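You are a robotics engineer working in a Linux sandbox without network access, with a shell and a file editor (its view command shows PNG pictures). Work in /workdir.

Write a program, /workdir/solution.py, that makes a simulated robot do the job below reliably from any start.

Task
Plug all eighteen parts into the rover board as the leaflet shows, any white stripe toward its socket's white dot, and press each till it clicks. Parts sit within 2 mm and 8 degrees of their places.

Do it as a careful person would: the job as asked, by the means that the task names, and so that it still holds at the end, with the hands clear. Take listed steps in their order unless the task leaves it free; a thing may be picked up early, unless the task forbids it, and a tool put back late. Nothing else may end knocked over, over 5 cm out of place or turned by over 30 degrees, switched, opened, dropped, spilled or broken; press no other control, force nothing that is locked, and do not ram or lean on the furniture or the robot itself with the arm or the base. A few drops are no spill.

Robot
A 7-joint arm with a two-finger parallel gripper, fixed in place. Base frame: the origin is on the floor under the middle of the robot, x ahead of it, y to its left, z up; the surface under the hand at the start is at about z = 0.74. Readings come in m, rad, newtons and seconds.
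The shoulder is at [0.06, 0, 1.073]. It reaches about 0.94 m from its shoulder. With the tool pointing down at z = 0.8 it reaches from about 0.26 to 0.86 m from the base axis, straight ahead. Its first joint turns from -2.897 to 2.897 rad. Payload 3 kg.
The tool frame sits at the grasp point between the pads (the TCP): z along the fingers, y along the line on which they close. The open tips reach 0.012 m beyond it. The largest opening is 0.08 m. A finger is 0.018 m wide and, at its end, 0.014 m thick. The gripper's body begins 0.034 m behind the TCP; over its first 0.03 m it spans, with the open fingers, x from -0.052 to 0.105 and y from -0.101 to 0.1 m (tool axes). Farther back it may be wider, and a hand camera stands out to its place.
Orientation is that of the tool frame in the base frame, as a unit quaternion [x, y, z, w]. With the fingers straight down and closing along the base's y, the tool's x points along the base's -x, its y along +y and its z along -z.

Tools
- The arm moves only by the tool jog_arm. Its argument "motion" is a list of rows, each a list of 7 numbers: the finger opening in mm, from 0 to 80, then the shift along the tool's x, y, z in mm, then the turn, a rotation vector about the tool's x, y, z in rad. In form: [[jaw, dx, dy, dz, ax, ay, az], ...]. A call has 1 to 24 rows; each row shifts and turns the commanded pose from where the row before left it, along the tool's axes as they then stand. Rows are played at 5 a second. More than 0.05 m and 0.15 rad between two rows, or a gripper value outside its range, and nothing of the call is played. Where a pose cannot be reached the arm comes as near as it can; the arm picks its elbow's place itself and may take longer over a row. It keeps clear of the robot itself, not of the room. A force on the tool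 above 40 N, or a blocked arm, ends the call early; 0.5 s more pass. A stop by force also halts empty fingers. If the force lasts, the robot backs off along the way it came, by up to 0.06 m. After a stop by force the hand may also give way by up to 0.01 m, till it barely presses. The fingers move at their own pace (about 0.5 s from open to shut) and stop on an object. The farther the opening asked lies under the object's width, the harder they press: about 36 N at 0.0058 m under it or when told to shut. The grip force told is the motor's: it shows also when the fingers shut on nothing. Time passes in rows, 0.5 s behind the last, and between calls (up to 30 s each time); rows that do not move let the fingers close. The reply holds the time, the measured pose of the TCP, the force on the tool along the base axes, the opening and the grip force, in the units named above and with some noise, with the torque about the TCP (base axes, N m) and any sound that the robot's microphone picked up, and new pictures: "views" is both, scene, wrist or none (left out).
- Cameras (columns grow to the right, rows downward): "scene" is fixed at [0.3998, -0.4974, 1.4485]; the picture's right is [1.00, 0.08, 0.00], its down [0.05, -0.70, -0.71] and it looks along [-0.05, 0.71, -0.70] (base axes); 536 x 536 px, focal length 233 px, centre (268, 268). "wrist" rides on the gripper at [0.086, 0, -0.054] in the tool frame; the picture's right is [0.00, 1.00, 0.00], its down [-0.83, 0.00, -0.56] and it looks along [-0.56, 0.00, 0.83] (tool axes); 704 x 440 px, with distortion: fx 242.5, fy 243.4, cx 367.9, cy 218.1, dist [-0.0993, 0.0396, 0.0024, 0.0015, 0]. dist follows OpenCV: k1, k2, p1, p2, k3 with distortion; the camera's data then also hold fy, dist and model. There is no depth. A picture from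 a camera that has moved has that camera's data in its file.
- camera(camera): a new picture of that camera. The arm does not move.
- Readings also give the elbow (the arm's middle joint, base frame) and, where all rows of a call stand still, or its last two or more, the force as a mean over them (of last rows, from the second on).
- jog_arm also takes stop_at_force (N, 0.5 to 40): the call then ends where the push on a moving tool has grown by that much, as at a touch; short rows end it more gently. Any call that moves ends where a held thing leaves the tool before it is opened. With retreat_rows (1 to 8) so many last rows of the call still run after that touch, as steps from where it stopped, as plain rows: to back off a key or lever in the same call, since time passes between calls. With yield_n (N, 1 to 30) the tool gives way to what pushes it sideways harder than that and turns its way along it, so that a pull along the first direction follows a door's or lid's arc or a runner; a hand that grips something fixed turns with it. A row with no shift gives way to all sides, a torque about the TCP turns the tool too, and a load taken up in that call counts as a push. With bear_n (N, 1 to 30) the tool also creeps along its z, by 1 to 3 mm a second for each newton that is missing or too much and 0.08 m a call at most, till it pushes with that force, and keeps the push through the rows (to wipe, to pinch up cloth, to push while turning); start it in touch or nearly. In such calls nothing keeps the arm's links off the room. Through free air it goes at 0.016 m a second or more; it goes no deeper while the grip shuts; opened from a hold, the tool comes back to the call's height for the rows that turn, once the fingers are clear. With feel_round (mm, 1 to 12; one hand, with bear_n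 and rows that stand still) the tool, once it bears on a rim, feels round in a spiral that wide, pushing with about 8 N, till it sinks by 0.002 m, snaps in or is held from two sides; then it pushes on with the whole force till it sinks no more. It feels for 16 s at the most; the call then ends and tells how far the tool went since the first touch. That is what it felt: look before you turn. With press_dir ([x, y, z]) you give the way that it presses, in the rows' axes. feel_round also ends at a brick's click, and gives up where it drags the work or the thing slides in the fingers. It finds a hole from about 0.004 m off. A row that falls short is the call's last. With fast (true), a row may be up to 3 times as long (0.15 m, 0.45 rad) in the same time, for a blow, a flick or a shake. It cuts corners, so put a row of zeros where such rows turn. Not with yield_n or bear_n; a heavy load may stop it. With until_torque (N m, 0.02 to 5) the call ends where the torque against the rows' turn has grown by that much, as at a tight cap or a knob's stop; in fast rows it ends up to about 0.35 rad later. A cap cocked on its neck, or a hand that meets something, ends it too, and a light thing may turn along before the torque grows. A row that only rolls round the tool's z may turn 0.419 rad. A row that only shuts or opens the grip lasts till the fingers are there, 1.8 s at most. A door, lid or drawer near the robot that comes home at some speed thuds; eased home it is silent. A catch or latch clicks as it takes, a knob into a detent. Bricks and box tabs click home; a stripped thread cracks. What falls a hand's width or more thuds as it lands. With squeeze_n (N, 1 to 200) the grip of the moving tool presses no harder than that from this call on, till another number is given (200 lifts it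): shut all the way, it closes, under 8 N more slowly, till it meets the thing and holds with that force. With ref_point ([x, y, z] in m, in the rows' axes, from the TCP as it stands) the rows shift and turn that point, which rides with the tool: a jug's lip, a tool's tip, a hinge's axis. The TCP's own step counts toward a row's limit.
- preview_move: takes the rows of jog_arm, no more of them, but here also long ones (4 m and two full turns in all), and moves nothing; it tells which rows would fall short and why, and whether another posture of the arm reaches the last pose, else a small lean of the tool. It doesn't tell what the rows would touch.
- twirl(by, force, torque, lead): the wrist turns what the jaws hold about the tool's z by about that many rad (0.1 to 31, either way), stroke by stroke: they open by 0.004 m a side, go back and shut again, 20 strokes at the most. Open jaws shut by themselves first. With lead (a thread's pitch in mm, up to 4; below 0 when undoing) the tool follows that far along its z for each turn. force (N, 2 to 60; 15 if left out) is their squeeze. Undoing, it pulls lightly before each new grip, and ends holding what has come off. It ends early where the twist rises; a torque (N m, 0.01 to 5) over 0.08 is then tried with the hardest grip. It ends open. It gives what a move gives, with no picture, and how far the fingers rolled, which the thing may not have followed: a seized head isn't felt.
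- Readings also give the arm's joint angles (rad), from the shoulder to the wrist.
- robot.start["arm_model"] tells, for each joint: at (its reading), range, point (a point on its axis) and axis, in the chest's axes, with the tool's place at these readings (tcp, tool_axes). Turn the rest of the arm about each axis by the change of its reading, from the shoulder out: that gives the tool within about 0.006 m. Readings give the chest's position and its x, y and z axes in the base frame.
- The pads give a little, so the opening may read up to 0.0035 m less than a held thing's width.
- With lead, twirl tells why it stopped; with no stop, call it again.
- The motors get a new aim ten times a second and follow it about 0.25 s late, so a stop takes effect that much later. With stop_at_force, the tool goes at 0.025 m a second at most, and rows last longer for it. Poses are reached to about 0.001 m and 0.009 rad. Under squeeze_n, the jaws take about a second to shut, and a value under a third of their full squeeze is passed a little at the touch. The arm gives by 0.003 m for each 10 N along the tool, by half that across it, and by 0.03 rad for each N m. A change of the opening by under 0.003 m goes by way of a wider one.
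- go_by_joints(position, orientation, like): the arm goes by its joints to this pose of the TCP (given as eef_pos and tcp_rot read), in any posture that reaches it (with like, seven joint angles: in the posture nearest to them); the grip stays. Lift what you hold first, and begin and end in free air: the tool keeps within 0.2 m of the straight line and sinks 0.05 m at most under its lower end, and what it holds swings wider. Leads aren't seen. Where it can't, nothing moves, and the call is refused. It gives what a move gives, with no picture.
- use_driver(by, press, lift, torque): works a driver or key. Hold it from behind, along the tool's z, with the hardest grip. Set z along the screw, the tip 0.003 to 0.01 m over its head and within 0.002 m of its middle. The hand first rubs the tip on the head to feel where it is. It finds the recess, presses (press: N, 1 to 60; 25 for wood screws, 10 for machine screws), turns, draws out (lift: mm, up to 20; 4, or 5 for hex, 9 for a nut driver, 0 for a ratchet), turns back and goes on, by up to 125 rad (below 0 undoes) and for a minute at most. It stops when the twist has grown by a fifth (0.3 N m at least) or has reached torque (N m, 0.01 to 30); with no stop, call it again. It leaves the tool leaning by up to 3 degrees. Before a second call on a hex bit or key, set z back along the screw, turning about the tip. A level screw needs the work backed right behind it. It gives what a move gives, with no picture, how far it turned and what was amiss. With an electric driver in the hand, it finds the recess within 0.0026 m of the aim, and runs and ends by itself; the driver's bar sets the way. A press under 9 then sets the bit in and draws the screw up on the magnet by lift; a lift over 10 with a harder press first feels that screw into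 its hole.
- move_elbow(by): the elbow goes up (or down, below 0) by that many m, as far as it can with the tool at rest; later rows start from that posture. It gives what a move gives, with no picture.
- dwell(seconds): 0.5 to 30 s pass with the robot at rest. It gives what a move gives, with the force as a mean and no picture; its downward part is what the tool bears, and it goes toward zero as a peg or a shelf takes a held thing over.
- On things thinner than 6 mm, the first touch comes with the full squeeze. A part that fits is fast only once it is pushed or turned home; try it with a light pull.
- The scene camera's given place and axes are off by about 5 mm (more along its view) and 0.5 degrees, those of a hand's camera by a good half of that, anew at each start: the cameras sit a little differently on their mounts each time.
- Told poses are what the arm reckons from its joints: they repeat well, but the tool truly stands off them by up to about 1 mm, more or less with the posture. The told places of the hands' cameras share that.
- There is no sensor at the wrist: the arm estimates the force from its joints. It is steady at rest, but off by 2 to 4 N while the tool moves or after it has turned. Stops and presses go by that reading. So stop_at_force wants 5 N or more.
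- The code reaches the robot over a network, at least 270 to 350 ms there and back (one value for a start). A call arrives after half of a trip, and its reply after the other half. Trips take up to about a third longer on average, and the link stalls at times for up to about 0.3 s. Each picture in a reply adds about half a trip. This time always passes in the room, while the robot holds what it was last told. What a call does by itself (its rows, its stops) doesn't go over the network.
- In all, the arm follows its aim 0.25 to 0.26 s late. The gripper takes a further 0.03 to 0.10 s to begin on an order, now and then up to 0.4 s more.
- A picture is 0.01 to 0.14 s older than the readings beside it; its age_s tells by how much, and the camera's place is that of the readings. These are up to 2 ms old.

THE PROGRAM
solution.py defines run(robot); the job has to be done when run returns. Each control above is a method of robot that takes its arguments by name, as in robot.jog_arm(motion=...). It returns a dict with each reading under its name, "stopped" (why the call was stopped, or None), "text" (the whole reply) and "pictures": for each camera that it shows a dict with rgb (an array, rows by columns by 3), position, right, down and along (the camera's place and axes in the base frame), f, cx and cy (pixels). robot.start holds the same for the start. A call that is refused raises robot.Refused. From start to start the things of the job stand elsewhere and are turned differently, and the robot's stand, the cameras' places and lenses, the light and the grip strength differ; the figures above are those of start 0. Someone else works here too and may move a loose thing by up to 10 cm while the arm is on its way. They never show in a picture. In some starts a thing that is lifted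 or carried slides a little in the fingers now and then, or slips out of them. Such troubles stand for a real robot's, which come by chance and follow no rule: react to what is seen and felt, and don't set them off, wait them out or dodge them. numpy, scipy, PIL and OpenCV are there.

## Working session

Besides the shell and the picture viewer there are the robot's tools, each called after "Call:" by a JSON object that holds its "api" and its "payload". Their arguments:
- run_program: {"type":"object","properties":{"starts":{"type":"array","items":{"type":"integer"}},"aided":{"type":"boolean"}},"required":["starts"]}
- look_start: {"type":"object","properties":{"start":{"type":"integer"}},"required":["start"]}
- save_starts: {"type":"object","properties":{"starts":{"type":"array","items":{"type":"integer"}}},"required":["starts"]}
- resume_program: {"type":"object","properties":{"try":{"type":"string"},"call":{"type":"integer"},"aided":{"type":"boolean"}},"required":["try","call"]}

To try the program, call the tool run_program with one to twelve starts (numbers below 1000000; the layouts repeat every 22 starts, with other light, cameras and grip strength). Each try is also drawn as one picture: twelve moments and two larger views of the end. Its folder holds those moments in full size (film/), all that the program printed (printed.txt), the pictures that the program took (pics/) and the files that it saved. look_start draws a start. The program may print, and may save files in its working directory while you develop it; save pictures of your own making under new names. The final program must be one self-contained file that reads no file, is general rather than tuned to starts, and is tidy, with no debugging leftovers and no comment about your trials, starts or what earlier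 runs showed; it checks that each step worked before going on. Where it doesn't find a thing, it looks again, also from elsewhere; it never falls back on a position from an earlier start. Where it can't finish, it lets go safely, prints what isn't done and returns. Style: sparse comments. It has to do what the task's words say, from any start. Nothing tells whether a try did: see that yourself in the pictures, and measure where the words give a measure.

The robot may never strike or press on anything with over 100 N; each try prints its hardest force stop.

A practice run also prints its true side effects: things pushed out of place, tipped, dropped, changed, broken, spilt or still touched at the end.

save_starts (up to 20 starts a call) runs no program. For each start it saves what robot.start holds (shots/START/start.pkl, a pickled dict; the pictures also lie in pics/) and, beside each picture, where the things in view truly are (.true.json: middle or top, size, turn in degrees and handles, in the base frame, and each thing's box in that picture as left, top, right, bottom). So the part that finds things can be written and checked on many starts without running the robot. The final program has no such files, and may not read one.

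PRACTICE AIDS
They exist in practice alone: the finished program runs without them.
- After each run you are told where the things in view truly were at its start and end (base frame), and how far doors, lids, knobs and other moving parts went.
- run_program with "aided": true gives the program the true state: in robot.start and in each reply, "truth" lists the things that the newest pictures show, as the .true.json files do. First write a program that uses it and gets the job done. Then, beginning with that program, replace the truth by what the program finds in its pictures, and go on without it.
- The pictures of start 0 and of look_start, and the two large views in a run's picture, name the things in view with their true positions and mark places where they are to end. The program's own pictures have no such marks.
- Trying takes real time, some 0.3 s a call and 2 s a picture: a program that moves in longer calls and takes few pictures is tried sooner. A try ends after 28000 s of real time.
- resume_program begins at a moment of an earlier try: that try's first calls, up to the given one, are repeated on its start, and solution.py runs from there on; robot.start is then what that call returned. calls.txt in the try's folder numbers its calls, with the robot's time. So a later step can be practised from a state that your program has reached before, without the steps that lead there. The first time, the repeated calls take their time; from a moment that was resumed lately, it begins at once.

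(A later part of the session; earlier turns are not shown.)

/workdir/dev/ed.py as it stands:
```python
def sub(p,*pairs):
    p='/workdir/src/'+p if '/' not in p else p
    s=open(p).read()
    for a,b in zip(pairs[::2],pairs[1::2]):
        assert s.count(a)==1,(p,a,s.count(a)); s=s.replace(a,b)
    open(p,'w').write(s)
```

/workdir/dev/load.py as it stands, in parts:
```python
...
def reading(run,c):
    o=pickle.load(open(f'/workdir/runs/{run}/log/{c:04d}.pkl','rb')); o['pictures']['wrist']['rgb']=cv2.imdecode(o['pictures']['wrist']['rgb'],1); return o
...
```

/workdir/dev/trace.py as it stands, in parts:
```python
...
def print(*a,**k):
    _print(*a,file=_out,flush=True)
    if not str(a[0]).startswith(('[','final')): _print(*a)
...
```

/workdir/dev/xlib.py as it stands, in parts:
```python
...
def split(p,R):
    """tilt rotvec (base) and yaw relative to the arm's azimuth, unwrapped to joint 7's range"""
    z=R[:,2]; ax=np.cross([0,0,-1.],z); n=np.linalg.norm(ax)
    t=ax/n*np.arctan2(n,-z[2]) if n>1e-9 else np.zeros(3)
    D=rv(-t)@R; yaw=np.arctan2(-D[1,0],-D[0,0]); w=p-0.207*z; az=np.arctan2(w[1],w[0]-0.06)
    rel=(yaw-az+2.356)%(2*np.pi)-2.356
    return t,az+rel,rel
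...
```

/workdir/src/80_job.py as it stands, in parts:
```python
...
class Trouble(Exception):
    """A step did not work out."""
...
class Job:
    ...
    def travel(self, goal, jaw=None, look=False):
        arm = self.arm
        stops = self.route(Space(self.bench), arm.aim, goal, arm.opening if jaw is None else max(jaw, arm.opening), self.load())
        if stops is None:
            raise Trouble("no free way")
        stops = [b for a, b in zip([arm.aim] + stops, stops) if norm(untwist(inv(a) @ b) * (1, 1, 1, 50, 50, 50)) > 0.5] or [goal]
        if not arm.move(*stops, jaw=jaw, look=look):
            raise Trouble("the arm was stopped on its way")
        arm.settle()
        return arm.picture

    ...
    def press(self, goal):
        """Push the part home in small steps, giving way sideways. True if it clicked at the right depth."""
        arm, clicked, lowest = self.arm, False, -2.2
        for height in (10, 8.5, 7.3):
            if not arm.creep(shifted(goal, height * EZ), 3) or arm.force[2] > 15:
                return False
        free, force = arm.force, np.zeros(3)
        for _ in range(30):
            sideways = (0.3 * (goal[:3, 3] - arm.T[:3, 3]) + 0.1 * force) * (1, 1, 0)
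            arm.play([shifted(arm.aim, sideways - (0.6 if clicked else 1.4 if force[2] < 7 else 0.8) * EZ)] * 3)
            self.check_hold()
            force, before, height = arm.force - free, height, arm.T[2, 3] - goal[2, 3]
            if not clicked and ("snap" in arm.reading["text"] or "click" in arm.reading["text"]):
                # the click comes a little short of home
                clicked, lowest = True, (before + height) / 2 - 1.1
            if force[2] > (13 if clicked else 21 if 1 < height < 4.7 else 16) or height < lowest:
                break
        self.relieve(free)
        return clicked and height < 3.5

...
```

View /tmp/v.jpg

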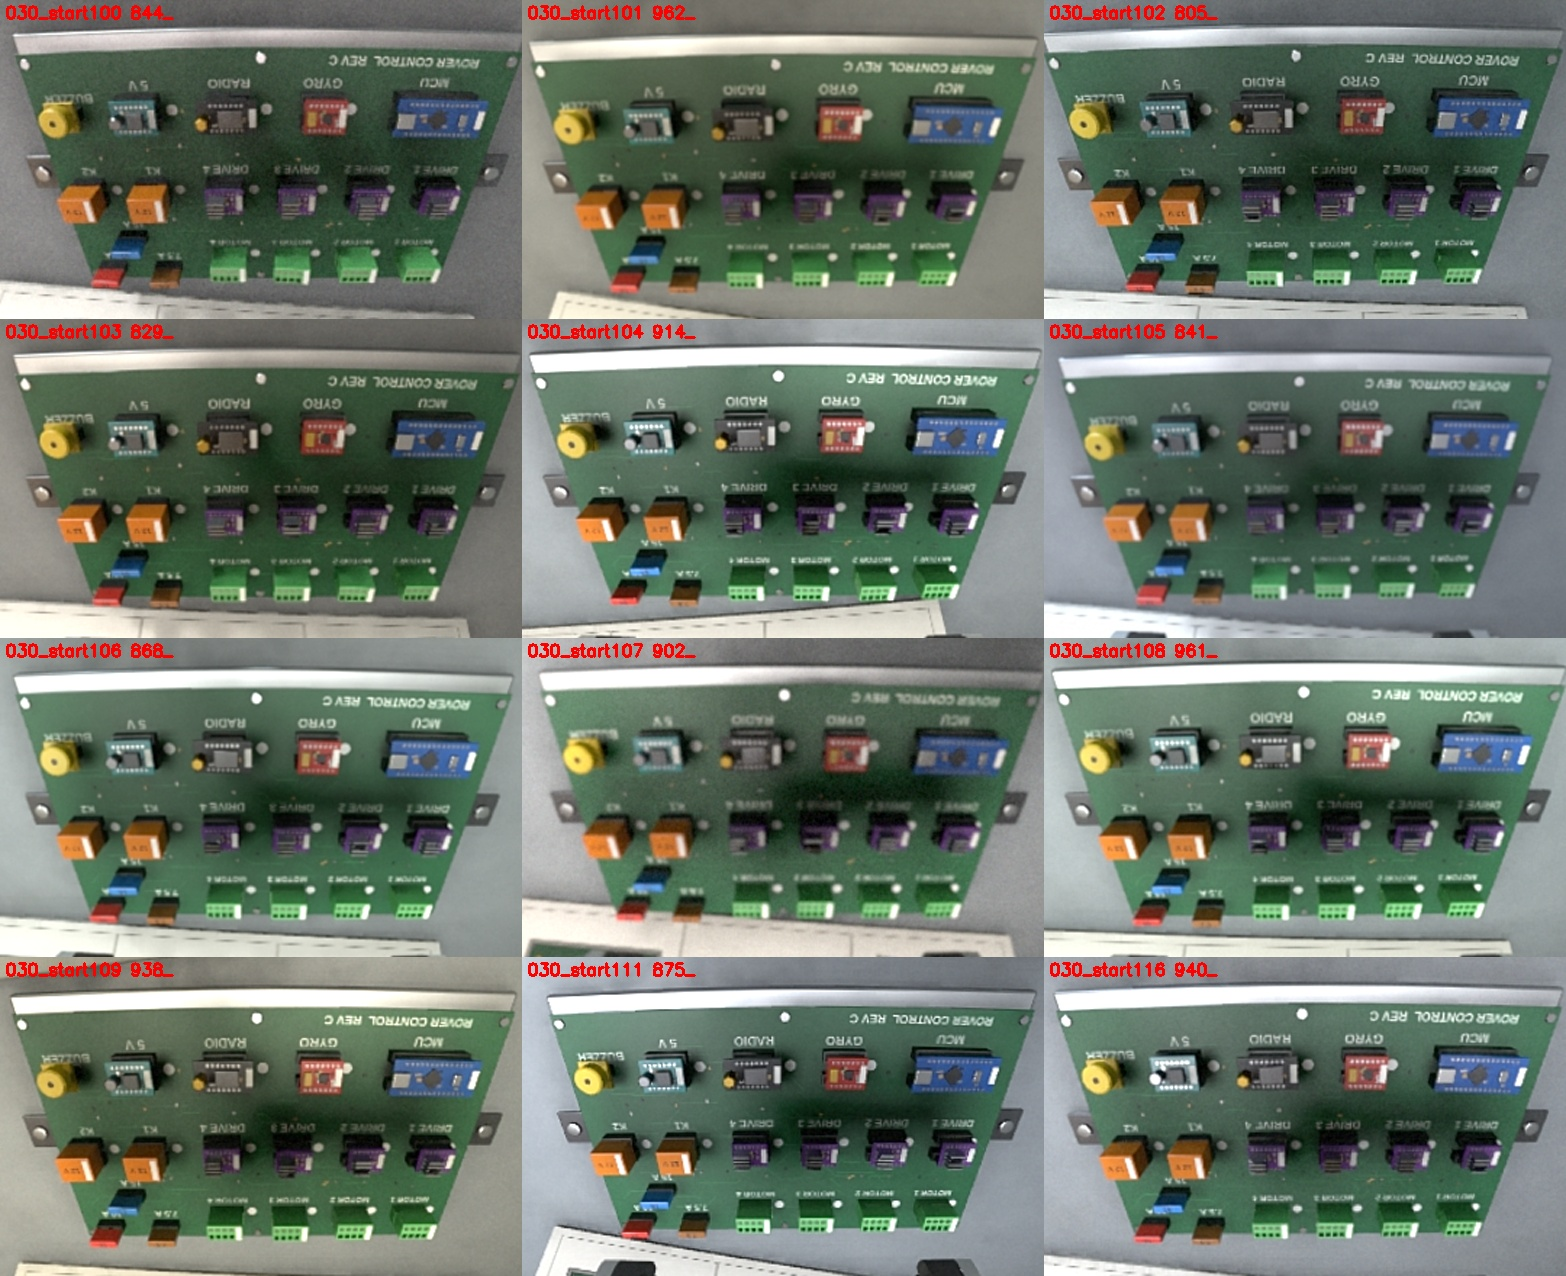

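```bash
cd /workdir && for s in 102 101 111 103 106 104; do echo "== $s"; awk '/==== MCU/{f=1} /==== GYRO/{f=0} f' runs/030_start$s/trace.txt | grep -E "plan PLUG|hold fit|press|seated" | tail -4 | cut -c1-260; done; grep -h "seated" runs/030_start102/trace.txt | tail -5; ls start0 start0/pics; ls shots | head -3; ls shots/$(ls shots | head -1)/pics
```

```text
== 102
[601 1335s r1533]  plan PLUG c0.8 axx slant 10 pick 15 goal 10 lv1 hold 0.99 -> [-91. -50.  32.] tilt 0 
[612 1365s r1553]  hold fit [-0.3 -0.1 -0.6 -0.  -0.5 -0.1] w 45.2 
[629 1391s r1573]  press True 7.8/0 6.8/1 5.7/2 5.2/4 4.9/7 4.8/9 4.4/11 4.1/10 3.8/13 3.6/13 1.0/12* 0.9/5 0.9/3 0.9/-0 xy [-0.2  0.9]
[631 1394s r1576]  seated MCU True 1 [-0.3  0.3  1.6  4.4  0.8 -0.1] 
== 101
[686 1594s r1731]  plan PLUG c0.4 axx slant 0 pick 1 goal 0 lv1 hold 0.97 -> [-91. -50.  32.] tilt 0 
[697 1624s r1751]  hold fit [ 1.2  0.6  0.6 -0.1  0.1  0.1] w 44.8 
[715 1651s r1770]  press True 7.6/0 6.7/0 5.6/2 4.7/5 4.4/8 4.3/9 3.9/10 3.6/11 2.6/12 2.2/12 1.9/12 -0.1/10* -0.7/10 -0.8/4 -0.8/2 xy [-0.1  0.7]
[717 1655s r1773]  seated MCU False 1 [-0.  -0.3  1.2 -7.9 -0.7  1.3] 
== 111
[680 1527s r1717]  plan PLUG c2.0 axx slant 20 pick 20c goal 20c lv1 hold 0.93 -> [-91. -50.  32.] tilt 0 
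[690 1551s r1733]  hold fit [ 0.2  0.6  0.1 -0.3  0.1  0.3] w 45.2 
[704 1572s r1749]  press True 7.6/0 6.4/-1 5.5/-0 5.0/2 4.0/3 3.6/5 2.9/8 2.4/8 2.4/9 -0.1/8* -0.2/2 xy [0.1 0.7]
[706 1576s r1752]  seated MCU True 1 [ 0.6 -0.2  0.6  3.  -0.1 -0.2] 
== 103
[620 1450s r1600]  plan PLUG c0.0 axy slant 0 pick 1 goal 0 lv1 hold 0.55 -> [-91. -50.  32.] tilt 0 
[631 1473s r1618]  hold fit [ 0.5 -0.4 -0.   0.1 -0.4 -0.2] w 17.9 
[647 1499s r1636]  press True 7.8/0 6.8/-0 5.8/2 4.9/4 4.4/6 4.1/7 3.3/9 3.0/10 3.0/10 0.9/8* 0.1/8 0.1/5 0.1/1 xy [-0.1 -0.2]
[649 1503s r1640]  seated MCU True 1 [ 1.2  0.   1.3  0.6 -0.4  0.3] 
== 106
[660 1441s r1663]  plan PLUG c0.1 axy slant 0 pick 2 goal 0 lv1 hold 0.55 -> [-91. -50.  32.] tilt 0 
[673 1477s r1685]  hold fit [ 1.8 -0.   0.5  0.1 -0.5  0.1] w 17.9 
[690 1502s r1703]  press True 7.3/0 6.8/2 5.6/4 4.8/6 4.4/8 4.4/8 3.6/8 3.3/9 2.9/10 2.7/11 0.7/9* 0.6/9 0.6/5 0.6/2 xy [-0.1 -0.1]
[692 1506s r1706]  seated MCU False 1 [ 1.6 -0.3  1.8 -0.8 -0.4  0.2] 
== 104
[647 1537s r1740]  plan PLUG c0.4 axx slant 0 pick 2 goal 0 lv1 hold 0.97 -> [-91. -50.  32.] tilt 0 
[659 1570s r1763]  hold fit [-1.8  0.2 -0.8 -0.3 -0.2  0.2] w 44.9 
[675 1595s r1781]  press True 7.8/0 6.7/0 5.8/2 5.5/4 5.3/6 5.2/8 4.9/8 3.4/9 3.0/10 1.8/7* 1.3/7 1.2/4 1.2/2 xy [0.5 0.7]
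[677 1599s r1785]  seated MCU True 1 [-0.6 -0.1  0.1  2.3 -2.5  3. ] 
[597 1321s r1519]  seated BUZZER True 1 [-0.5 -0.1  0.8 -1.1  1.4 -0.8] 
[631 1394s r1576]  seated MCU True 1 [-0.3  0.3  1.6  4.4  0.8 -0.1] 
[665 1465s r1631]  seated GYRO True 1 [ 0.9  0.1  1.1  0.9 -1.5  0. ] 
[700 1540s r1684]  seated RADIO True 1 [-0.5  0.3  0.1 -1.6 -0.5 -0.1] 
[737 1619s r1740]  seated 5 V True 1 [ 0.8  0.7  1.  -0.4 -1.1  0.1] 
start0:
pics

start0/pics:
000_scene.json
000_scene.png
000_wrist.json
000_wrist.png
0
1
10
000_scene.json
000_scene.png
000_scene.true.json
000_wrist.json
000_wrist.png
000_wrist.true.json
```

View /workdir/runs/030_start102/film.png

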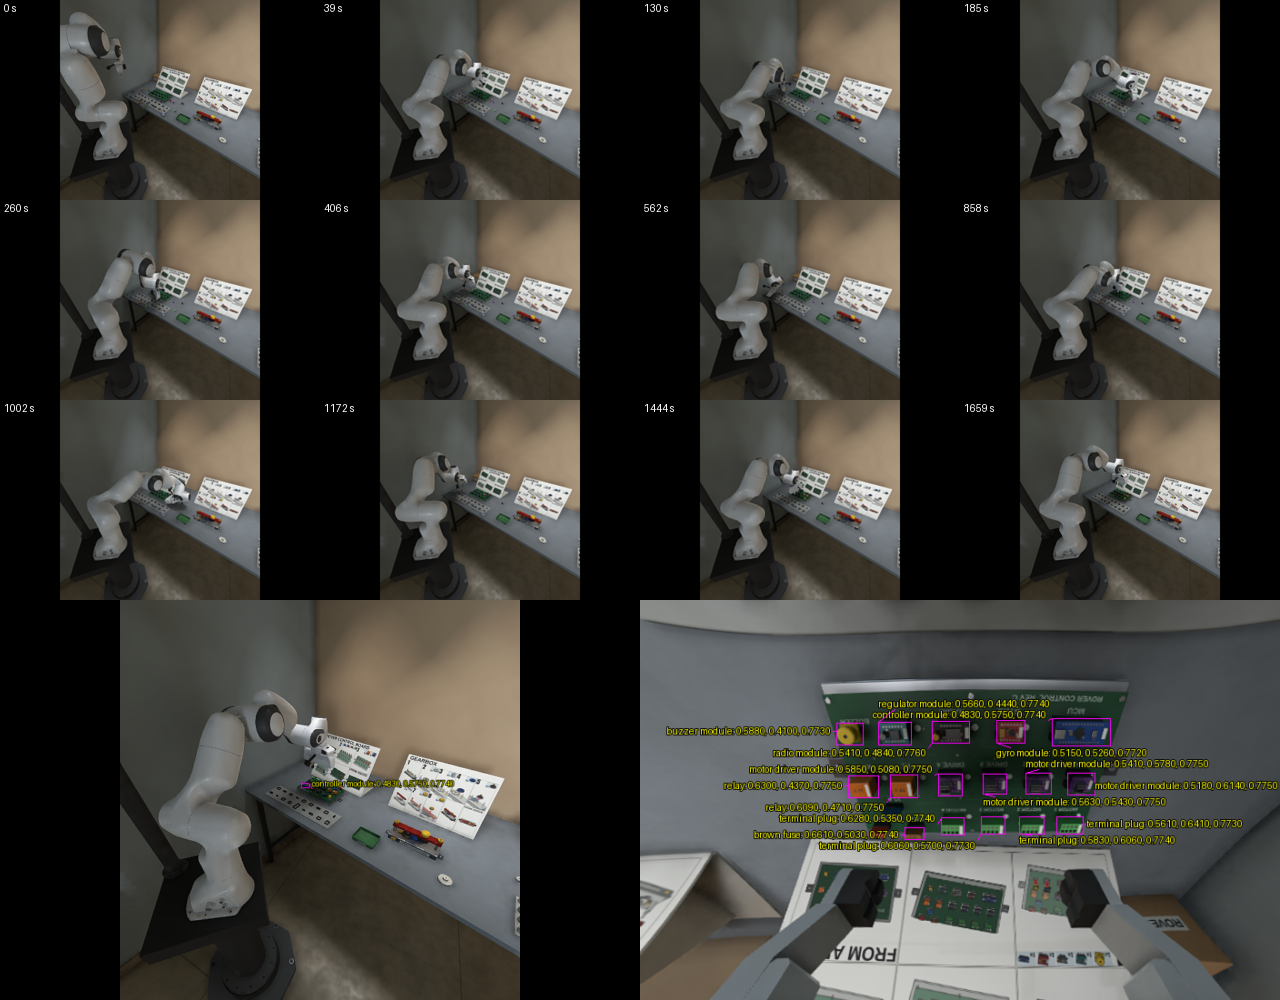

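```bash
cd /workdir && cat > dev/s_depth.py <<'E'
import glob,re,os,numpy as np
rows=[]
for d in sorted(glob.glob('/workdir/runs/02[3-9]_*')+glob.glob('/workdir/runs/03*')):
    f=d+'/trace.txt' if os.path.exists(d+'/trace.txt') else d+'/printed.txt'
    txt=open(f).read(); fin={}
    m=re.search(r'^final (.*)',txt,re.M)
    if m:
        for s in m.group(1).split(' | '):
            k=re.match(r'(.*?) \[(.*)\] tilt (-?\d+)',s)
            if k:
                v=np.array(k.group(2).split(),float)
                if np.abs(v).max()<4: fin[k.group(1)]=(v[2],float(k.group(3)))
    cur=None
    for l in txt.split('\n'):
        m=re.search(r'press True (.*) xy',l)
        if m:
            t=[(float(a),float(b),c) for a,b,c in re.findall(r'(-?[\d.]+)/(-?\d+)(\*?)',m.group(1))]
            i=[k for k,x in enumerate(t) if x[2]][0]
            cur=((t[i-1][0]+t[i][0])/2-1.1,min(x[0] for x in t),max(x[1] for x in t[i:]),t[i][0]-min(x[0] for x in t))
        m=re.search(r'seated (.*) (True|False) 1 \[(.*?)\]',l)
        if m and cur:
            rows.append((*cur,float(m.group(3).split()[2]),*fin.get(m.group(1),(np.nan,np.nan)),m.group(1) in ('MCU','GYRO','RADIO','5 V') or 'DRIVE' in m.group(1))); cur=None
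r=np.array(rows,float); print(len(r),np.isfinite(r[:,5]).sum())
for mod in (1,0):
  for lo,hi in ((-9,-1),(-1,-.3),(-.3,.3),(.3,.7),(.7,1.1),(1.1,9)):
    s=r[(r[:,0]>lo)&(r[:,0]<=hi)&(r[:,7]==mod)]; t=s[np.isfinite(s[:,5])]
    if len(s): print(mod,lo,hi,len(s),'final %.1f F %.0f after %.1f cam %.2f'%tuple(s[:,1:5].mean(0)),'| truth n',len(t),'%.2f sd %.2f min %.1f max %.1f tilt max %d'%(t[:,5].mean(),t[:,5].std(),t[:,5].min(),t[:,5].max(),t[:,6].max()) if len(t) else '')
E
python3 dev/s_depth.py; head -30 dev/x_depth.py | cut -c1-200
```

```text
972 321
1 -9 -1 4 final -1.4 F 9 after 0.8 cam 0.47 | truth n 3 -0.10 sd 0.29 min -0.5 max 0.2 tilt max 3
1 -1 -0.3 27 final -0.9 F 9 after 0.5 cam 0.96 | truth n 7 -0.20 sd 0.37 min -1.1 max 0.1 tilt max 2
1 -0.3 0.3 112 final -0.4 F 9 after 0.6 cam 0.68 | truth n 38 -0.08 sd 0.42 min -1.1 max 0.9 tilt max 2
1 0.3 0.7 132 final 0.0 F 9 after 0.6 cam 0.89 | truth n 41 0.21 sd 0.64 min -1.1 max 1.6 tilt max 2
1 0.7 1.1 93 final 0.4 F 9 after 0.6 cam 1.02 | truth n 36 0.29 sd 0.54 min -1.1 max 1.5 tilt max 4
1 1.1 9 65 final 0.9 F 9 after 0.7 cam 1.04 | truth n 36 0.39 sd 0.54 min -1.1 max 1.6 tilt max 5
0 -9 -1 8 final -1.4 F 11 after 0.4 cam -0.45 | truth n 0 
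0 -1 -0.3 48 final -0.6 F 10 after 0.4 cam 0.36 | truth n 9 0.18 sd 0.47 min -0.7 max 0.5 tilt max 2
0 -0.3 0.3 136 final -0.2 F 9 after 0.3 cam 0.50 | truth n 41 0.09 sd 0.46 min -0.7 max 1.0 tilt max 4
0 0.3 0.7 159 final 0.2 F 9 after 0.3 cam 0.69 | truth n 45 0.06 sd 0.47 min -0.7 max 0.9 tilt max 2
0 0.7 1.1 119 final 0.5 F 9 after 0.5 cam 0.95 | truth n 35 0.10 sd 0.54 min -0.7 max 1.4 tilt max 4
0 1.1 9 69 final 1.0 F 8 after 0.6 cam 0.95 | truth n 30 0.07 sd 0.51 min -0.7 max 1.0 tilt max 6
import pickle,time
np.set_printoptions(precision=2,suppress=True,linewidth=200)
def cost(sh,T,cs): return sum(np.log1p(Match(sh,T,c).misfit)[c.valid].sum() for c in cs)
def run(robot):
    a=Arm(robot); a.lens.softness=0.9; log=[dict(robot.start,tag=('start',))]; TT={}
    def note(tag):
        log.append(dict(a.reading,tag=tag))
        for t in a.reading.get('truth',[]): TT[(t['name'],tuple(t['centre']))]=t
    def say(w):
        r=a.reading; extra=[l for l in r['text'].split('\n') if not l.startswith(('time','eef','tcp','ft_','mean f','moment','width','grasp_f','joint','elbow','chest'))]
        print('   ',w,apply(inv(B),a.T[:3,3]),'F',a.force@B[:3,:3],'w',round(a.opening,1),[e[:400 if 'bear' in w else 30] for e in extra if 'so far' not in e])
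    note(0)
    B,_=board_outline(a.picture); Y=np.arctan2(B[1,1],B[0,1])
    a.move(looking_at(apply(B,[0,-20,0]),Y,260,110),look=True); note(('first',))
    B,_=board_outline(a.picture); B,c=snap_to_dots(a.picture,B); Y=np.arctan2(B[1,1],B[0,1]); S=[]
    for y,h,b,pt in ((-1.4,150,60,0),(-0.7,200,20,-0.35),(0,150,70,0),(0,130,140,0.35),(0.9,200,80,0),(1.6,150,60,0)):
        T=looking_at(apply(B,[0,-20,0]),Y+y,h,b,pt)
        if not reachable(T): continue
        a.move(T,look=True); note(('board',)); p=a.picture
        T,c=snap_to_dots(p,B) if len(S)<3 else (B,0)
        T,H=locate_board(p,T,[3,3,3,.01,.01,.01],(2.5,1.0)); S.append((p,inv(p.T)@T,H)); B,res=calibrate(a.lens,S,B)
    print('board',B[:3,3],untwist(a.lens.mount)); log[0]['board']=B; log[0]['mount']=a.lens.mount
    ALL={'t1':('terminal plug',326,-228),'t2':('terminal plug',-6,-271),'bf':('blue fuse',89,-216),'br':('brown fuse',-94,-176),'m':('motor driver',254,-263),'r':('radio',124,-284),'bz':('buzzer',-252
    for key,label,axis,tilt,gz in (('rg','5 V',1,0,23),('r','RADIO',1,0,23),('m','DRIVE 4',1,0,23),('k2','K1',1,0,24)):
        kind,x,y=ALL[key]; K=KINDS[kind]; X=apply(B,[x,y,-10])
        a.move(shifted(a.T,30*EZ),looking_at(X,Y,130,50),look=True,jaw=60)
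        t=min([t for t in a.reading['truth'] if t['name'].replace(' module','')==kind],key=lambda t:norm(np.array(t['centre'])*1000-X)); X=np.array(t['centre'])*1000
        P=pose(rot(EZ*t['yaw']*DEG),X); s=[s for s in SOCKETS if s.label==label]
        goal=B@pose(p=s[0].at+(2+K.height/2)*EZ) if s else B@pose(p=(300,-60,-21.6+K.height/2))
        hs=(np.pi/2,) if axis==0 else (0,np.pi)
```

```bash
cd /workdir && cat >> dev/s_depth.py <<'E'
t=r[np.isfinite(r[:,5])]
print('est final F after cam truth tilt mod'); np.set_printoptions(precision=1,suppress=True,linewidth=150)
print(t[t[:,5]>1.05]); print(t[t[:,5]<-.95])
for m in (1,0):
  for lo,hi in ((-1,.15),(.15,.6),(.6,1.0),(1.0,9)):
    s=t[(t[:,3]>lo)&(t[:,3]<=hi)&(t[:,7]==m)]; print(m,'after',lo,hi,len(s),'%.2f sd %.2f'%(s[:,5].mean(),s[:,5].std()),s[:,5].max(),s[:,5].min())
s=t[t[:,7]==1]; A=np.c_[s[:,[0,1,3,4]],np.ones(len(s))]; c=np.linalg.lstsq(A,s[:,5],rcond=None)[0]; print(c.round(2).tolist(),(A@c-s[:,5]).std(),s[:,5].std())
E
python3 dev/s_depth.py | tail -n +14
```

```text
est final F after cam truth tilt mod
[[1.4 1.1 9.  0.1 1.7 1.6 0.  1. ]
 [1.6 1.2 9.  0.5 0.8 1.5 1.  1. ]
 [0.4 0.2 9.  0.1 1.7 1.1 1.  1. ]
 [0.4 0.4 9.  0.  0.9 1.6 0.  1. ]
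 [0.8 0.8 9.  0.2 1.1 1.4 1.  0. ]
 [1.1 1.  8.  0.1 2.5 1.3 0.  1. ]
 [0.5 0.  9.  0.8 0.3 1.6 0.  1. ]
 [1.1 1.  8.  0.1 0.7 1.5 0.  1. ]]
[[ 0.8  0.7 13.   0.9  0.3 -1.1  4.   1. ]
 [-1.  -1.4 10.   1.   1.2 -1.1  1.   1. ]
 [ 0.6 -0.6 10.   1.2  0.1 -1.1  0.   1. ]
 [ 0.1 -1.1  9.   1.3  0.9 -1.1  0.   1. ]
 [ 0.4 -0.7 10.   1.2 -0.  -1.1  1.   1. ]
 [ 1.1 -0.  10.   1.4 -0.3 -1.1  0.   1. ]
 [-0.2 -0.9  9.   0.8  0.6 -1.   0.   1. ]
 [ 0.3 -0.5  9.   1.7  0.5 -1.   0.   1. ]
 [ 0.3 -1.2 10.   1.5 -0.3 -1.1  0.   1. ]
 [ 0.5 -0.4  9.   1.   0.5 -1.1  0.   1. ]]
1 after -1 0.15 50 0.46 sd 0.51 1.6 -0.2
1 after 0.15 0.6 27 0.39 sd 0.48 1.5 -0.1
1 after 0.6 1.0 53 0.05 sd 0.50 1.6 -1.1
1 after 1.0 9 31 -0.24 sd 0.49 0.9 -1.1
0 after -1 0.15 85 0.16 sd 0.45 1.0 -0.7
0 after 0.15 0.6 27 0.11 sd 0.53 1.4 -0.7
0 after 0.6 1.0 38 -0.03 sd 0.49 0.5 -0.7
0 after 1.0 9 10 -0.27 sd 0.47 0.5 -0.7
[-0.23, 0.52, -0.16, 0.09, 0.28] 0.44340164005855526 0.5655728866351646
```

```bash
cd /workdir/dev && python3 - <<'E'
from ed import sub
sub('80_job.py', """                clicked, lowest = True, (before + height) / 2 - 1.1
""", """                clicked, lowest = True, height - np.clip(1.1 - (before - height) / 2, 0.3, 0.8)
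""")
sub('80_job.py', """            raise Trouble("the arm was stopped on its way")
""", """            raise Trouble(arm.reading["stopped"] or "the arm fell short")
""")
E
python3 build.py; cat ../src/10_shape.py ../src/30_fit.py ../src/50_board.py
```

```text
1857 lines
# ---------------------------------------------------------------- solid models

def box(material, x0, x1, y0, y1, z0, z1):
    return material, np.array([[x0, y0], [x1, y0], [x1, y1], [x0, y1]], float), z0, z1


def block(material, x, y, length, width, z0, z1):
    return box(material, x - length / 2, x + length / 2, y - width / 2, y + width / 2, z0, z1)


def prism(material, x, y, radius, z0, z1, sides=16, turn=0.0):
    a = turn + np.arange(sides) * 2 * np.pi / sides
    return material, np.c_[x + radius * np.cos(a), y + radius * np.sin(a)], z0, z1


def frame(material, x, y, length, width, wall, z0, z1):
    return [solid for s in (-0.5, 0.5) for solid in (
        block(material, x, y + s * (width - wall), length, wall, z0, z1),
        block(material, x + s * (length - wall), y, wall, width - 2 * wall, z0, z1))]


class Shape:
    """Convex prisms along z. Faces of one material tag and one normal share a shade."""

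    def __init__(self, solids, origin=(0, 0, 0)):
        points, self.faces, normals, owner, shades, shade = [], [], [], [], {}, [0]
        for k, (material, outline, z0, z1) in enumerate(solids):
            n, first = len(outline), len(points)
            points += [(*xy, z) for z in (z0, z1) for xy in outline]
            faces = [(np.arange(n, 2 * n), EZ), (np.arange(n), -EZ)]
            for i in range(n if z1 - z0 > 0.25 else 0):
                j = (i + 1) % n
                dx, dy = unit(outline[j] - outline[i])
                faces.append((np.array([i, j, j + n, i + n]), np.array([dy, -dx, 0])))
            for corners, normal in faces:
                self.faces.append(first + corners)
                normals.append(normal)
                owner.append(k)
                shade.append(shades.setdefault((material, *np.round(normal * 1.4)), len(shades) + 1))
        self.points = np.array(points) - origin
        self.normals, self.owner, self.shade = np.array(normals), np.array(owner), np.array(shade)
        self.offsets = np.sum(self.normals * self.points[[f[0] for f in self.faces]], 1)
        self.material = ["none"] + [key[0].rstrip("0123456789") for key in shades]
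        self.tags = [s[0] for s in solids]
        self.lo = np.array([[*s[1].min(0), s[2]] for s in solids]) - origin
        self.hi = np.array([[*s[1].max(0), s[3]] for s in solids]) - origin
        self.below = self.hi[:, None] <= self.lo[None] + 0.02
        self.radius = norm(self.points).max()
        self.orders = {}

    def order(self, eye):
        """Faces from back to front."""
        over, under = eye > self.lo, eye < self.hi
        key = over.tobytes() + under.tobytes()
        if key not in self.orders:
            above = self.below.transpose(1, 0, 2)
            hides = ~((above & ~over[:, None]) | (self.below & ~under[:, None])).any(2)
            hides &= (above | self.below).any(2) | np.tri(len(hides), k=-1, dtype=bool)
            level = np.zeros(len(hides))
            for _ in hides:
                level, before = (hides * (level + 1)).max(1), level
                if (level == before).all():
                    break
            self.orders[key] = np.argsort(level[self.owner], kind="stable")
        return self.orders[key]

    def render(self, T, focal, size):
        """Face numbers, from 1, as a pinhole camera sees them with the shape at T."""
        eye = inv(T)[:3, 3]
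        P = apply(T, self.points)
        pixels = np.round((P[:, :2] / P[:, 2:] * focal + (size - 1) / 2) * 16).astype(np.int32)
        image = np.zeros((size, size), np.uint16)
        order = self.order(eye)
        for k in order[(self.normals @ eye > self.offsets)[order]].tolist():
            cv2.fillConvexPoly(image, pixels[self.faces[k]], k + 1, 8, 4)
        return image

    def depth(self, T, faces, rays):
        k = faces.astype(int) - 1
        normals = self.normals @ T[:3, :3].T
        along = np.minimum(np.sum(normals[k] * rays, -1), -1e-3)
        depth = (self.offsets + normals @ T[:3, 3])[k] / along
        return np.where(faces > 0, np.clip(depth, T[2, 3] - self.radius, T[2, 3] + self.radius), 1e4)
# ---------------------------------------------------------------- pictures and model fitting

CAMERA = pose(np.c_[EY, unit(np.array([-0.827, 0, -0.562])), unit(np.array([-0.562, 0, 0.827]))], (86, 0, -54))
OPPONENT = np.array([[1, 1, 1], [1.2247, -1.2247, 0], [0.7071, 0.7071, -1.4142]], np.float32) / 3
FINE = 3


class Lens:
    """What is learnt about the hand camera: its true mounting, colour cast and softness."""

    def __init__(self):
        self.mount, self.gain, self.softness = np.eye(4), np.ones(3, np.float32), 0.85


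class Picture:
    def __init__(self, reading, lens):
        data = reading["pictures"]["wrist"]
        u, _, v = np.linalg.svd(np.c_[data["right"], data["down"], data["along"]])
        self.told = pose(u @ v, np.array(data["position"]) * 1000)
        self.rgb, self.lens = data["rgb"], lens
        self.focal = np.array([data["f"], data.get("fy", data["f"])])
        self.centre = np.array([data["cx"], data["cy"]])
        self.dist = np.array(data.get("dist", np.zeros(5)), float)
        self.tool = pose(Rotation.from_quat(reading["tcp_rot"]).as_matrix(), np.array(reading["eef_pos"]) * 1000)
        self.opening = reading["width"] * 1000
        self.clear = np.ones(self.rgb.shape[:2], np.uint8)
        self.hide(self.tool, corners([-60, -110, -45], [24, 110, -32]))
        for side in (-1, 1):
            for lo, hi in (((-11, -1.5, -11), (11, 17, 14)), ((-12, 7, -45), (12, 31, -8))):
                self.hide(self.tool, (corners(lo, hi) + EY * self.opening / 2) * [1, side, 1])

    @property
    def T(self):
        return self.told @ self.lens.mount

    def pixels(self, P):
        """Pixel places of points in the camera's frame."""
        depth = np.maximum(P[..., 2], 0.3 * norm(P))
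        x, y = P[..., 0] / depth, P[..., 1] / depth
        k1, k2, p1, p2, k3 = self.dist
        r = x * x + y * y
        g = 1 + r * (k1 + r * (k2 + r * k3))
        bent = np.stack([x * g + 2 * p1 * x * y + p2 * (r + 2 * x * x), y * g + p1 * (r + 2 * y * y) + 2 * p2 * x * y], -1)
        return (bent * self.focal + self.centre).astype(np.float32)

    def project(self, points):
        return self.pixels(apply(inv(self.T), points))

    def hide(self, T, points):
        outline = cv2.convexHull(self.project(apply(T, points)))
        cv2.fillConvexPoly(self.clear, np.round(outline).astype(np.int32), 0)

    def sample(self, pixels, smooth=0.0):
        rgb = self.rgb.astype(np.float32) * self.lens.gain
        rgb = blur(rgb, smooth) if smooth > 0.3 else rgb
        colours = cv2.remap(rgb, pixels, None, cv2.INTER_CUBIC, borderMode=cv2.BORDER_REPLICATE)
        return np.maximum(colours, 0), cv2.remap(self.clear, pixels, None, cv2.INTER_NEAREST) > 0

    def shows(self, points):
        uv = np.round(self.project(points)).astype(int)
        inside = ((uv >= 0) & (uv < self.clear.shape[::-1])).all(-1)
        uv = np.where(inside[..., None], uv, 0)
        return inside & (self.clear[uv[..., 1], uv[..., 0]] > 0)


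def corners(lo, hi):
    return np.array(list(itertools.product(*zip(lo, hi))), float)


class Crop:
    """A square pinhole view of one spot, cut from a picture at `step` mm a pixel."""

    def __init__(self, picture, spot, half, step):
        distance = norm(spot - picture.T[:3, 3])
        self.T = pose(facing(spot - picture.T[:3, 3]), picture.T[:3, 3])
        self.inverse, self.step = inv(self.T), step
        self.size, self.focal = int(2 * half / step), distance / step
        u = (np.arange(self.size) - (self.size - 1) / 2) / self.focal
        self.rays = np.stack(np.broadcast_arrays(u[None], u[:, None], 1.0), -1)
        pixels = picture.pixels(self.rays @ (picture.T[:3, :3].T @ self.T[:3, :3]).T)
        mid = self.size // 2
        scale = np.sqrt(abs(np.linalg.det(pixels[[mid, mid + 1], [mid + 1, mid]] - pixels[mid, mid]))) + 1e-6
        softness = max(picture.lens.softness, 0.6 * scale)
        rgb, self.valid = picture.sample(pixels, np.sqrt(softness ** 2 - picture.lens.softness ** 2))
        self.softness = min(softness / scale, 5.0)
        self.level = max(np.median(rgb.mean(2)[self.valid]) if self.valid.any() else 0, 20)
        self.image = rgb @ OPPONENT.T / np.float32(self.level + 10)
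        rows = np.arange(self.size * FINE) // FINE
        self.cell = rows[:, None] * self.size + rows


class Match:
    """A shape drawn into a crop, its faces shaded to suit the crop best."""

    def __init__(self, shape, T, crop):
        self.shape, self.crop, self.T, n = shape, crop, crop.inverse @ T, crop.size
        self.faces = shape.render(self.T, crop.focal * FINE, n * FINE)
        shades = shape.shade[self.faces]
        self.used = np.flatnonzero(np.bincount(np.r_[0, shades.ravel()]))
        count = len(self.used)
        index = np.searchsorted(self.used, np.arange(self.used[-1] + 1))[shades]
        cover = np.bincount((crop.cell * count + index).ravel(), minlength=n * n * count)
        self.cover = blur(cover.astype(np.float32).reshape(n, n, count) / FINE ** 2, crop.softness)
        ground = self.cover[..., :1]
        free = ((ground[..., 0] > 0.97) & crop.valid).astype(np.float32)[..., None]
        stack = np.concatenate([crop.image * free, free], 2)
        wide = 1.0 + 1.3 * crop.softness
        stack = blur(stack, wide) + 0.02 * cv2.blur(stack, (15, 15))
        backdrop = stack[..., :3] / (stack[..., 3:] + 1e-6)
        rest = crop.image - ground * backdrop
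        A = (self.cover[..., 1:] * crop.valid[..., None]).reshape(n * n, -1)
        area = A.sum(0) + 1e-3
        sums = A.T @ rest.reshape(-1, 3)
        means = A.T @ crop.image.reshape(-1, 3) / area[:, None]
        self.colours = np.linalg.solve(A.T @ A + np.diag(0.02 * area + 0.3), sums + means * (0.02 * area + 0.3)[:, None])
        self.model = ground * backdrop + (A @ self.colours.astype(np.float32)).reshape(n, n, 3)
        self.backdrop, self.wide = backdrop, wide
        error = (crop.image - self.model) * crop.valid[..., None]
        self.error = error - 0.8 * blur(error, 2 * wide)
        self.spread = 0.02 + 0.05 * blur(np.maximum(crop.image[..., 0], self.model[..., 0]), 1.5)
        self.misfit = np.sum(self.error ** 2, 2) / self.spread ** 2

    def normal_equations(self):
        """For a small shift and turn of the shape along its own axes."""
        crop, cover = self.crop, self.cover
        gx, gy = (cv2.Sobel(self.model, -1, *d, scale=1 / 8) for d in ((1, 0), (0, 1)))
        edges = cv2.erode(crop.valid.astype(np.uint8), np.ones((3, 3))) & (cover.max(2) < 0.97)
        at = np.nonzero(edges)
        depth = self.shape.depth(self.T, self.faces[FINE // 2::FINE, FINE // 2::FINE], crop.rays).astype(np.float32)
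        depth = cv2.erode(depth, np.ones((2 * int(crop.softness + 1) + 1,) * 2))[at]
        depth = np.where(depth < 9e3, depth, self.T[2, 3])
        rays, gx, gy = crop.rays[at], gx[at], gy[at]
        pull = np.stack([gx, gy, -gx * rays[:, :1] - gy * rays[:, 1:2]], -1) * (-crop.focal / depth)[:, None, None]
        pull = pull @ self.T[:3, :3]
        J = np.concatenate([pull, np.cross(apply(inv(self.T), rays * depth[:, None])[:, None], pull)], 2)
        # an edge's weight must not grow with its contrast, nor with glare
        scale = self.spread[at] ** 2 + 0.1 * crop.softness ** 2 * np.sum(gx ** 2 + gy ** 2, 1)
        weight = 1 / (scale + 0.25 * np.sum(self.error[at] ** 2, 1))
        W = (J * weight[:, None, None]).reshape(-1, 6)
        return W.T @ J.reshape(-1, 6), W.T @ self.error[at].ravel()


def refine(pairs, T, prior, spread, rounds=8, settled=0.03, axes=np.eye(3)):
    """Fit one pose to (shape, crop) pairs; returns it and its information matrix. The prior's spread is along `axes`."""
    hold = np.kron(np.eye(2), axes) / spread
    hold = hold @ hold.T
    reach = max(shape.radius for shape, _ in pairs)
    lever = np.r_[1, 1, 1, reach, reach, reach]
    for _ in range(rounds):
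        H, g = (0.1 * sum(terms) for terms in zip(*(Match(s, T, c).normal_equations() for s, c in pairs)))
        g = g + hold @ untwist(inv(T) @ prior)
        step = 1.3 * np.linalg.solve(H + hold + np.diag(0.3 * lever ** 2), g)
        step /= np.maximum(1, 1 + 0.3 * np.diag(hold) / np.diag(H + hold))
        size = np.abs(step * lever).max()
        T = T @ twist(step * min(1, 2.5 * pairs[0][1].step / max(size, 1e-9)))
        if size < settled:
            break
    return T, H
# ---------------------------------------------------------------- finding the board

def plan_view(picture, T, lo, hi, step):
    """The plane z = 0 of the frame T as seen in a picture; rows run along y."""
    x, y = np.meshgrid(np.arange(lo[0], hi[0], step), np.arange(lo[1], hi[1], step))
    P = apply(inv(picture.T) @ T, np.stack([x, y, 0 * x], -1))
    rgb, valid = picture.sample(picture.pixels(P))
    return rgb, valid & (P[..., 2] > 0.4 * norm(P)), norm(P)


def greenness(rgb):
    return ramp((rgb[..., 1] - np.maximum(rgb[..., 0], rgb[..., 2])) / (rgb[..., 1] + 15), 0.06, 0.16)


def board_outline(picture):
    """The likeliest place of a green plate of the board's size, and the share of it that is seen."""
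    lo, step = np.array([-400.0, -1000.0]), 4.0
    rgb, valid, distance = plan_view(picture, pose(p=BOARD_TOP * EZ), lo, (1100, 1000), step)
    green = ((2 * cv2.morphologyEx(greenness(rgb), cv2.MORPH_CLOSE, np.ones((5, 5))) - 1) * (valid & (distance < 800))).astype(np.float32)
    x, y = np.meshgrid(*[(np.arange(91) - 45) * step] * 2)
    half, middle = (PCB[1] - PCB[0]) / 2, (PCB[1] + PCB[0]) / 2 * (1, 1, 0)
    best = -1e9, None
    for heading in np.arange(0, 180, 4) * DEG:
        c, s = np.cos(heading), np.sin(heading)
        outside = np.maximum(abs(c * x + s * y) - half[0], abs(c * y - s * x) - half[1])
        plate = (outside < 0) / np.sum(outside < 0)
        score = cv2.filter2D(green, -1, plate, borderType=cv2.BORDER_CONSTANT)
        score -= cv2.filter2D(np.maximum(green, 0), -1, ((outside > 4) & (outside < 24)) * 2 * plate.max(), borderType=cv2.BORDER_CONSTANT)
        _, top, _, at = cv2.minMaxLoc(score)
        if top > best[0]:
            best = top, pose(rot(EZ * heading), (*(lo + step * np.array(at)), BOARD_TOP))
    score, T = best
    return (T if T[:3, 1] @ (T[:3, 3] - SHOULDER) > 0 else T @ HALF_TURN) @ pose(p=-middle), score


def dot_contrast(picture, T):
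    """How well the white dots and dark sockets stand out if the board is at T."""
    dots = np.array([s.dot for s in SOCKETS if s.dot is not None])
    walls = np.array([(lo + hi) / 2 + EX * k * (hi - lo) for s in SOCKETS[4:] for lo, hi in s.boxes for k in (-0.35, 0.35)])
    grey = np.log(blur(picture.rgb[..., 0].astype(np.float32), 0.8) + 15)
    local = grey - cv2.medianBlur(grey, 5) + grey - blur(grey, 5)
    values = [cv2.remap(local, picture.project(np.einsum("nij,kj->nki", T[:, :3, :3], P) + T[:, None, :3, 3]), None, cv2.INTER_LINEAR)
              for P in (dots, walls)]
    return np.minimum(values[0], 1).mean(1) - values[1].mean(1)


def snap_to_dots(picture, T):
    for reach in (14, 3):
        grid = np.linspace(-reach, reach, 15)
        tries = np.array([T @ twist([x, y, 0, 0, 0, a / 200]) for x in grid for y in grid for a in grid])
        scores = dot_contrast(picture, tries)
        T = tries[np.argmax(scores)]
    return T, scores.max()


def socket_crops(picture, T, coarse=1.0, farthest=260):
    pairs = []
    for socket in SOCKETS:
        spot = apply(T, socket.at + (-3, 0, 3))
        ray = spot - picture.T[:3, 3]
        if norm(ray) < farthest and -unit(ray)[2] > 0.45 and picture.shows(apply(T, socket.at + corners((-16, -7, 0), (10, 7, 5)))).any():
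            pairs.append((socket.shape, Crop(picture, spot, socket.half, coarse * max(0.45, norm(ray) / 280))))
    return pairs


def locate_board(picture, T, spread, coarse=(1.0,), farthest=260):
    """The board's pose in one picture, with its information matrix."""
    prior, H = T, np.zeros((6, 6))
    for factor in coarse:
        pairs = socket_crops(picture, T, factor, farthest)
        if pairs:
            T, H = refine(pairs, T, prior, spread, 7, 0.05 * factor)
    return T, H


def calibrate(lens, sightings, board):
    """Fit the camera's mounting and the board's place to (picture, board in the camera's frame, information)."""
    weights = []
    for picture, seen, H in sightings:
        covariance = np.linalg.inv(H + 1e-6 * np.eye(6)) + np.diag(np.square([0.3, 0.3, 0.3, 0.002, 0.002, 0.001]))
        weights.append(np.linalg.cholesky(np.linalg.inv(covariance)).T)

    def unpack(x):
        return twist(x[:6]), board @ twist([*x[6:9], 0, 0, x[9]])

    def errors(x):
        mount, T = unpack(x)
        fits = [W @ untwist(inv(picture.told @ mount @ seen) @ T) for (picture, seen, _), W in zip(sightings, weights)]
        return np.r_[np.concatenate(fits), x[:3] / 4, x[3:6] / 0.007, (T[2, 3] - BOARD_TOP) / 0.2]

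    fit = least_squares(errors, np.r_[untwist(lens.mount), np.zeros(4)], x_scale=[1, 1, 1, .005, .005, .005, 1, 1, 1, .005],
                        loss="soft_l1", f_scale=2)
    lens.mount, board = unpack(fit.x)
    return board
```

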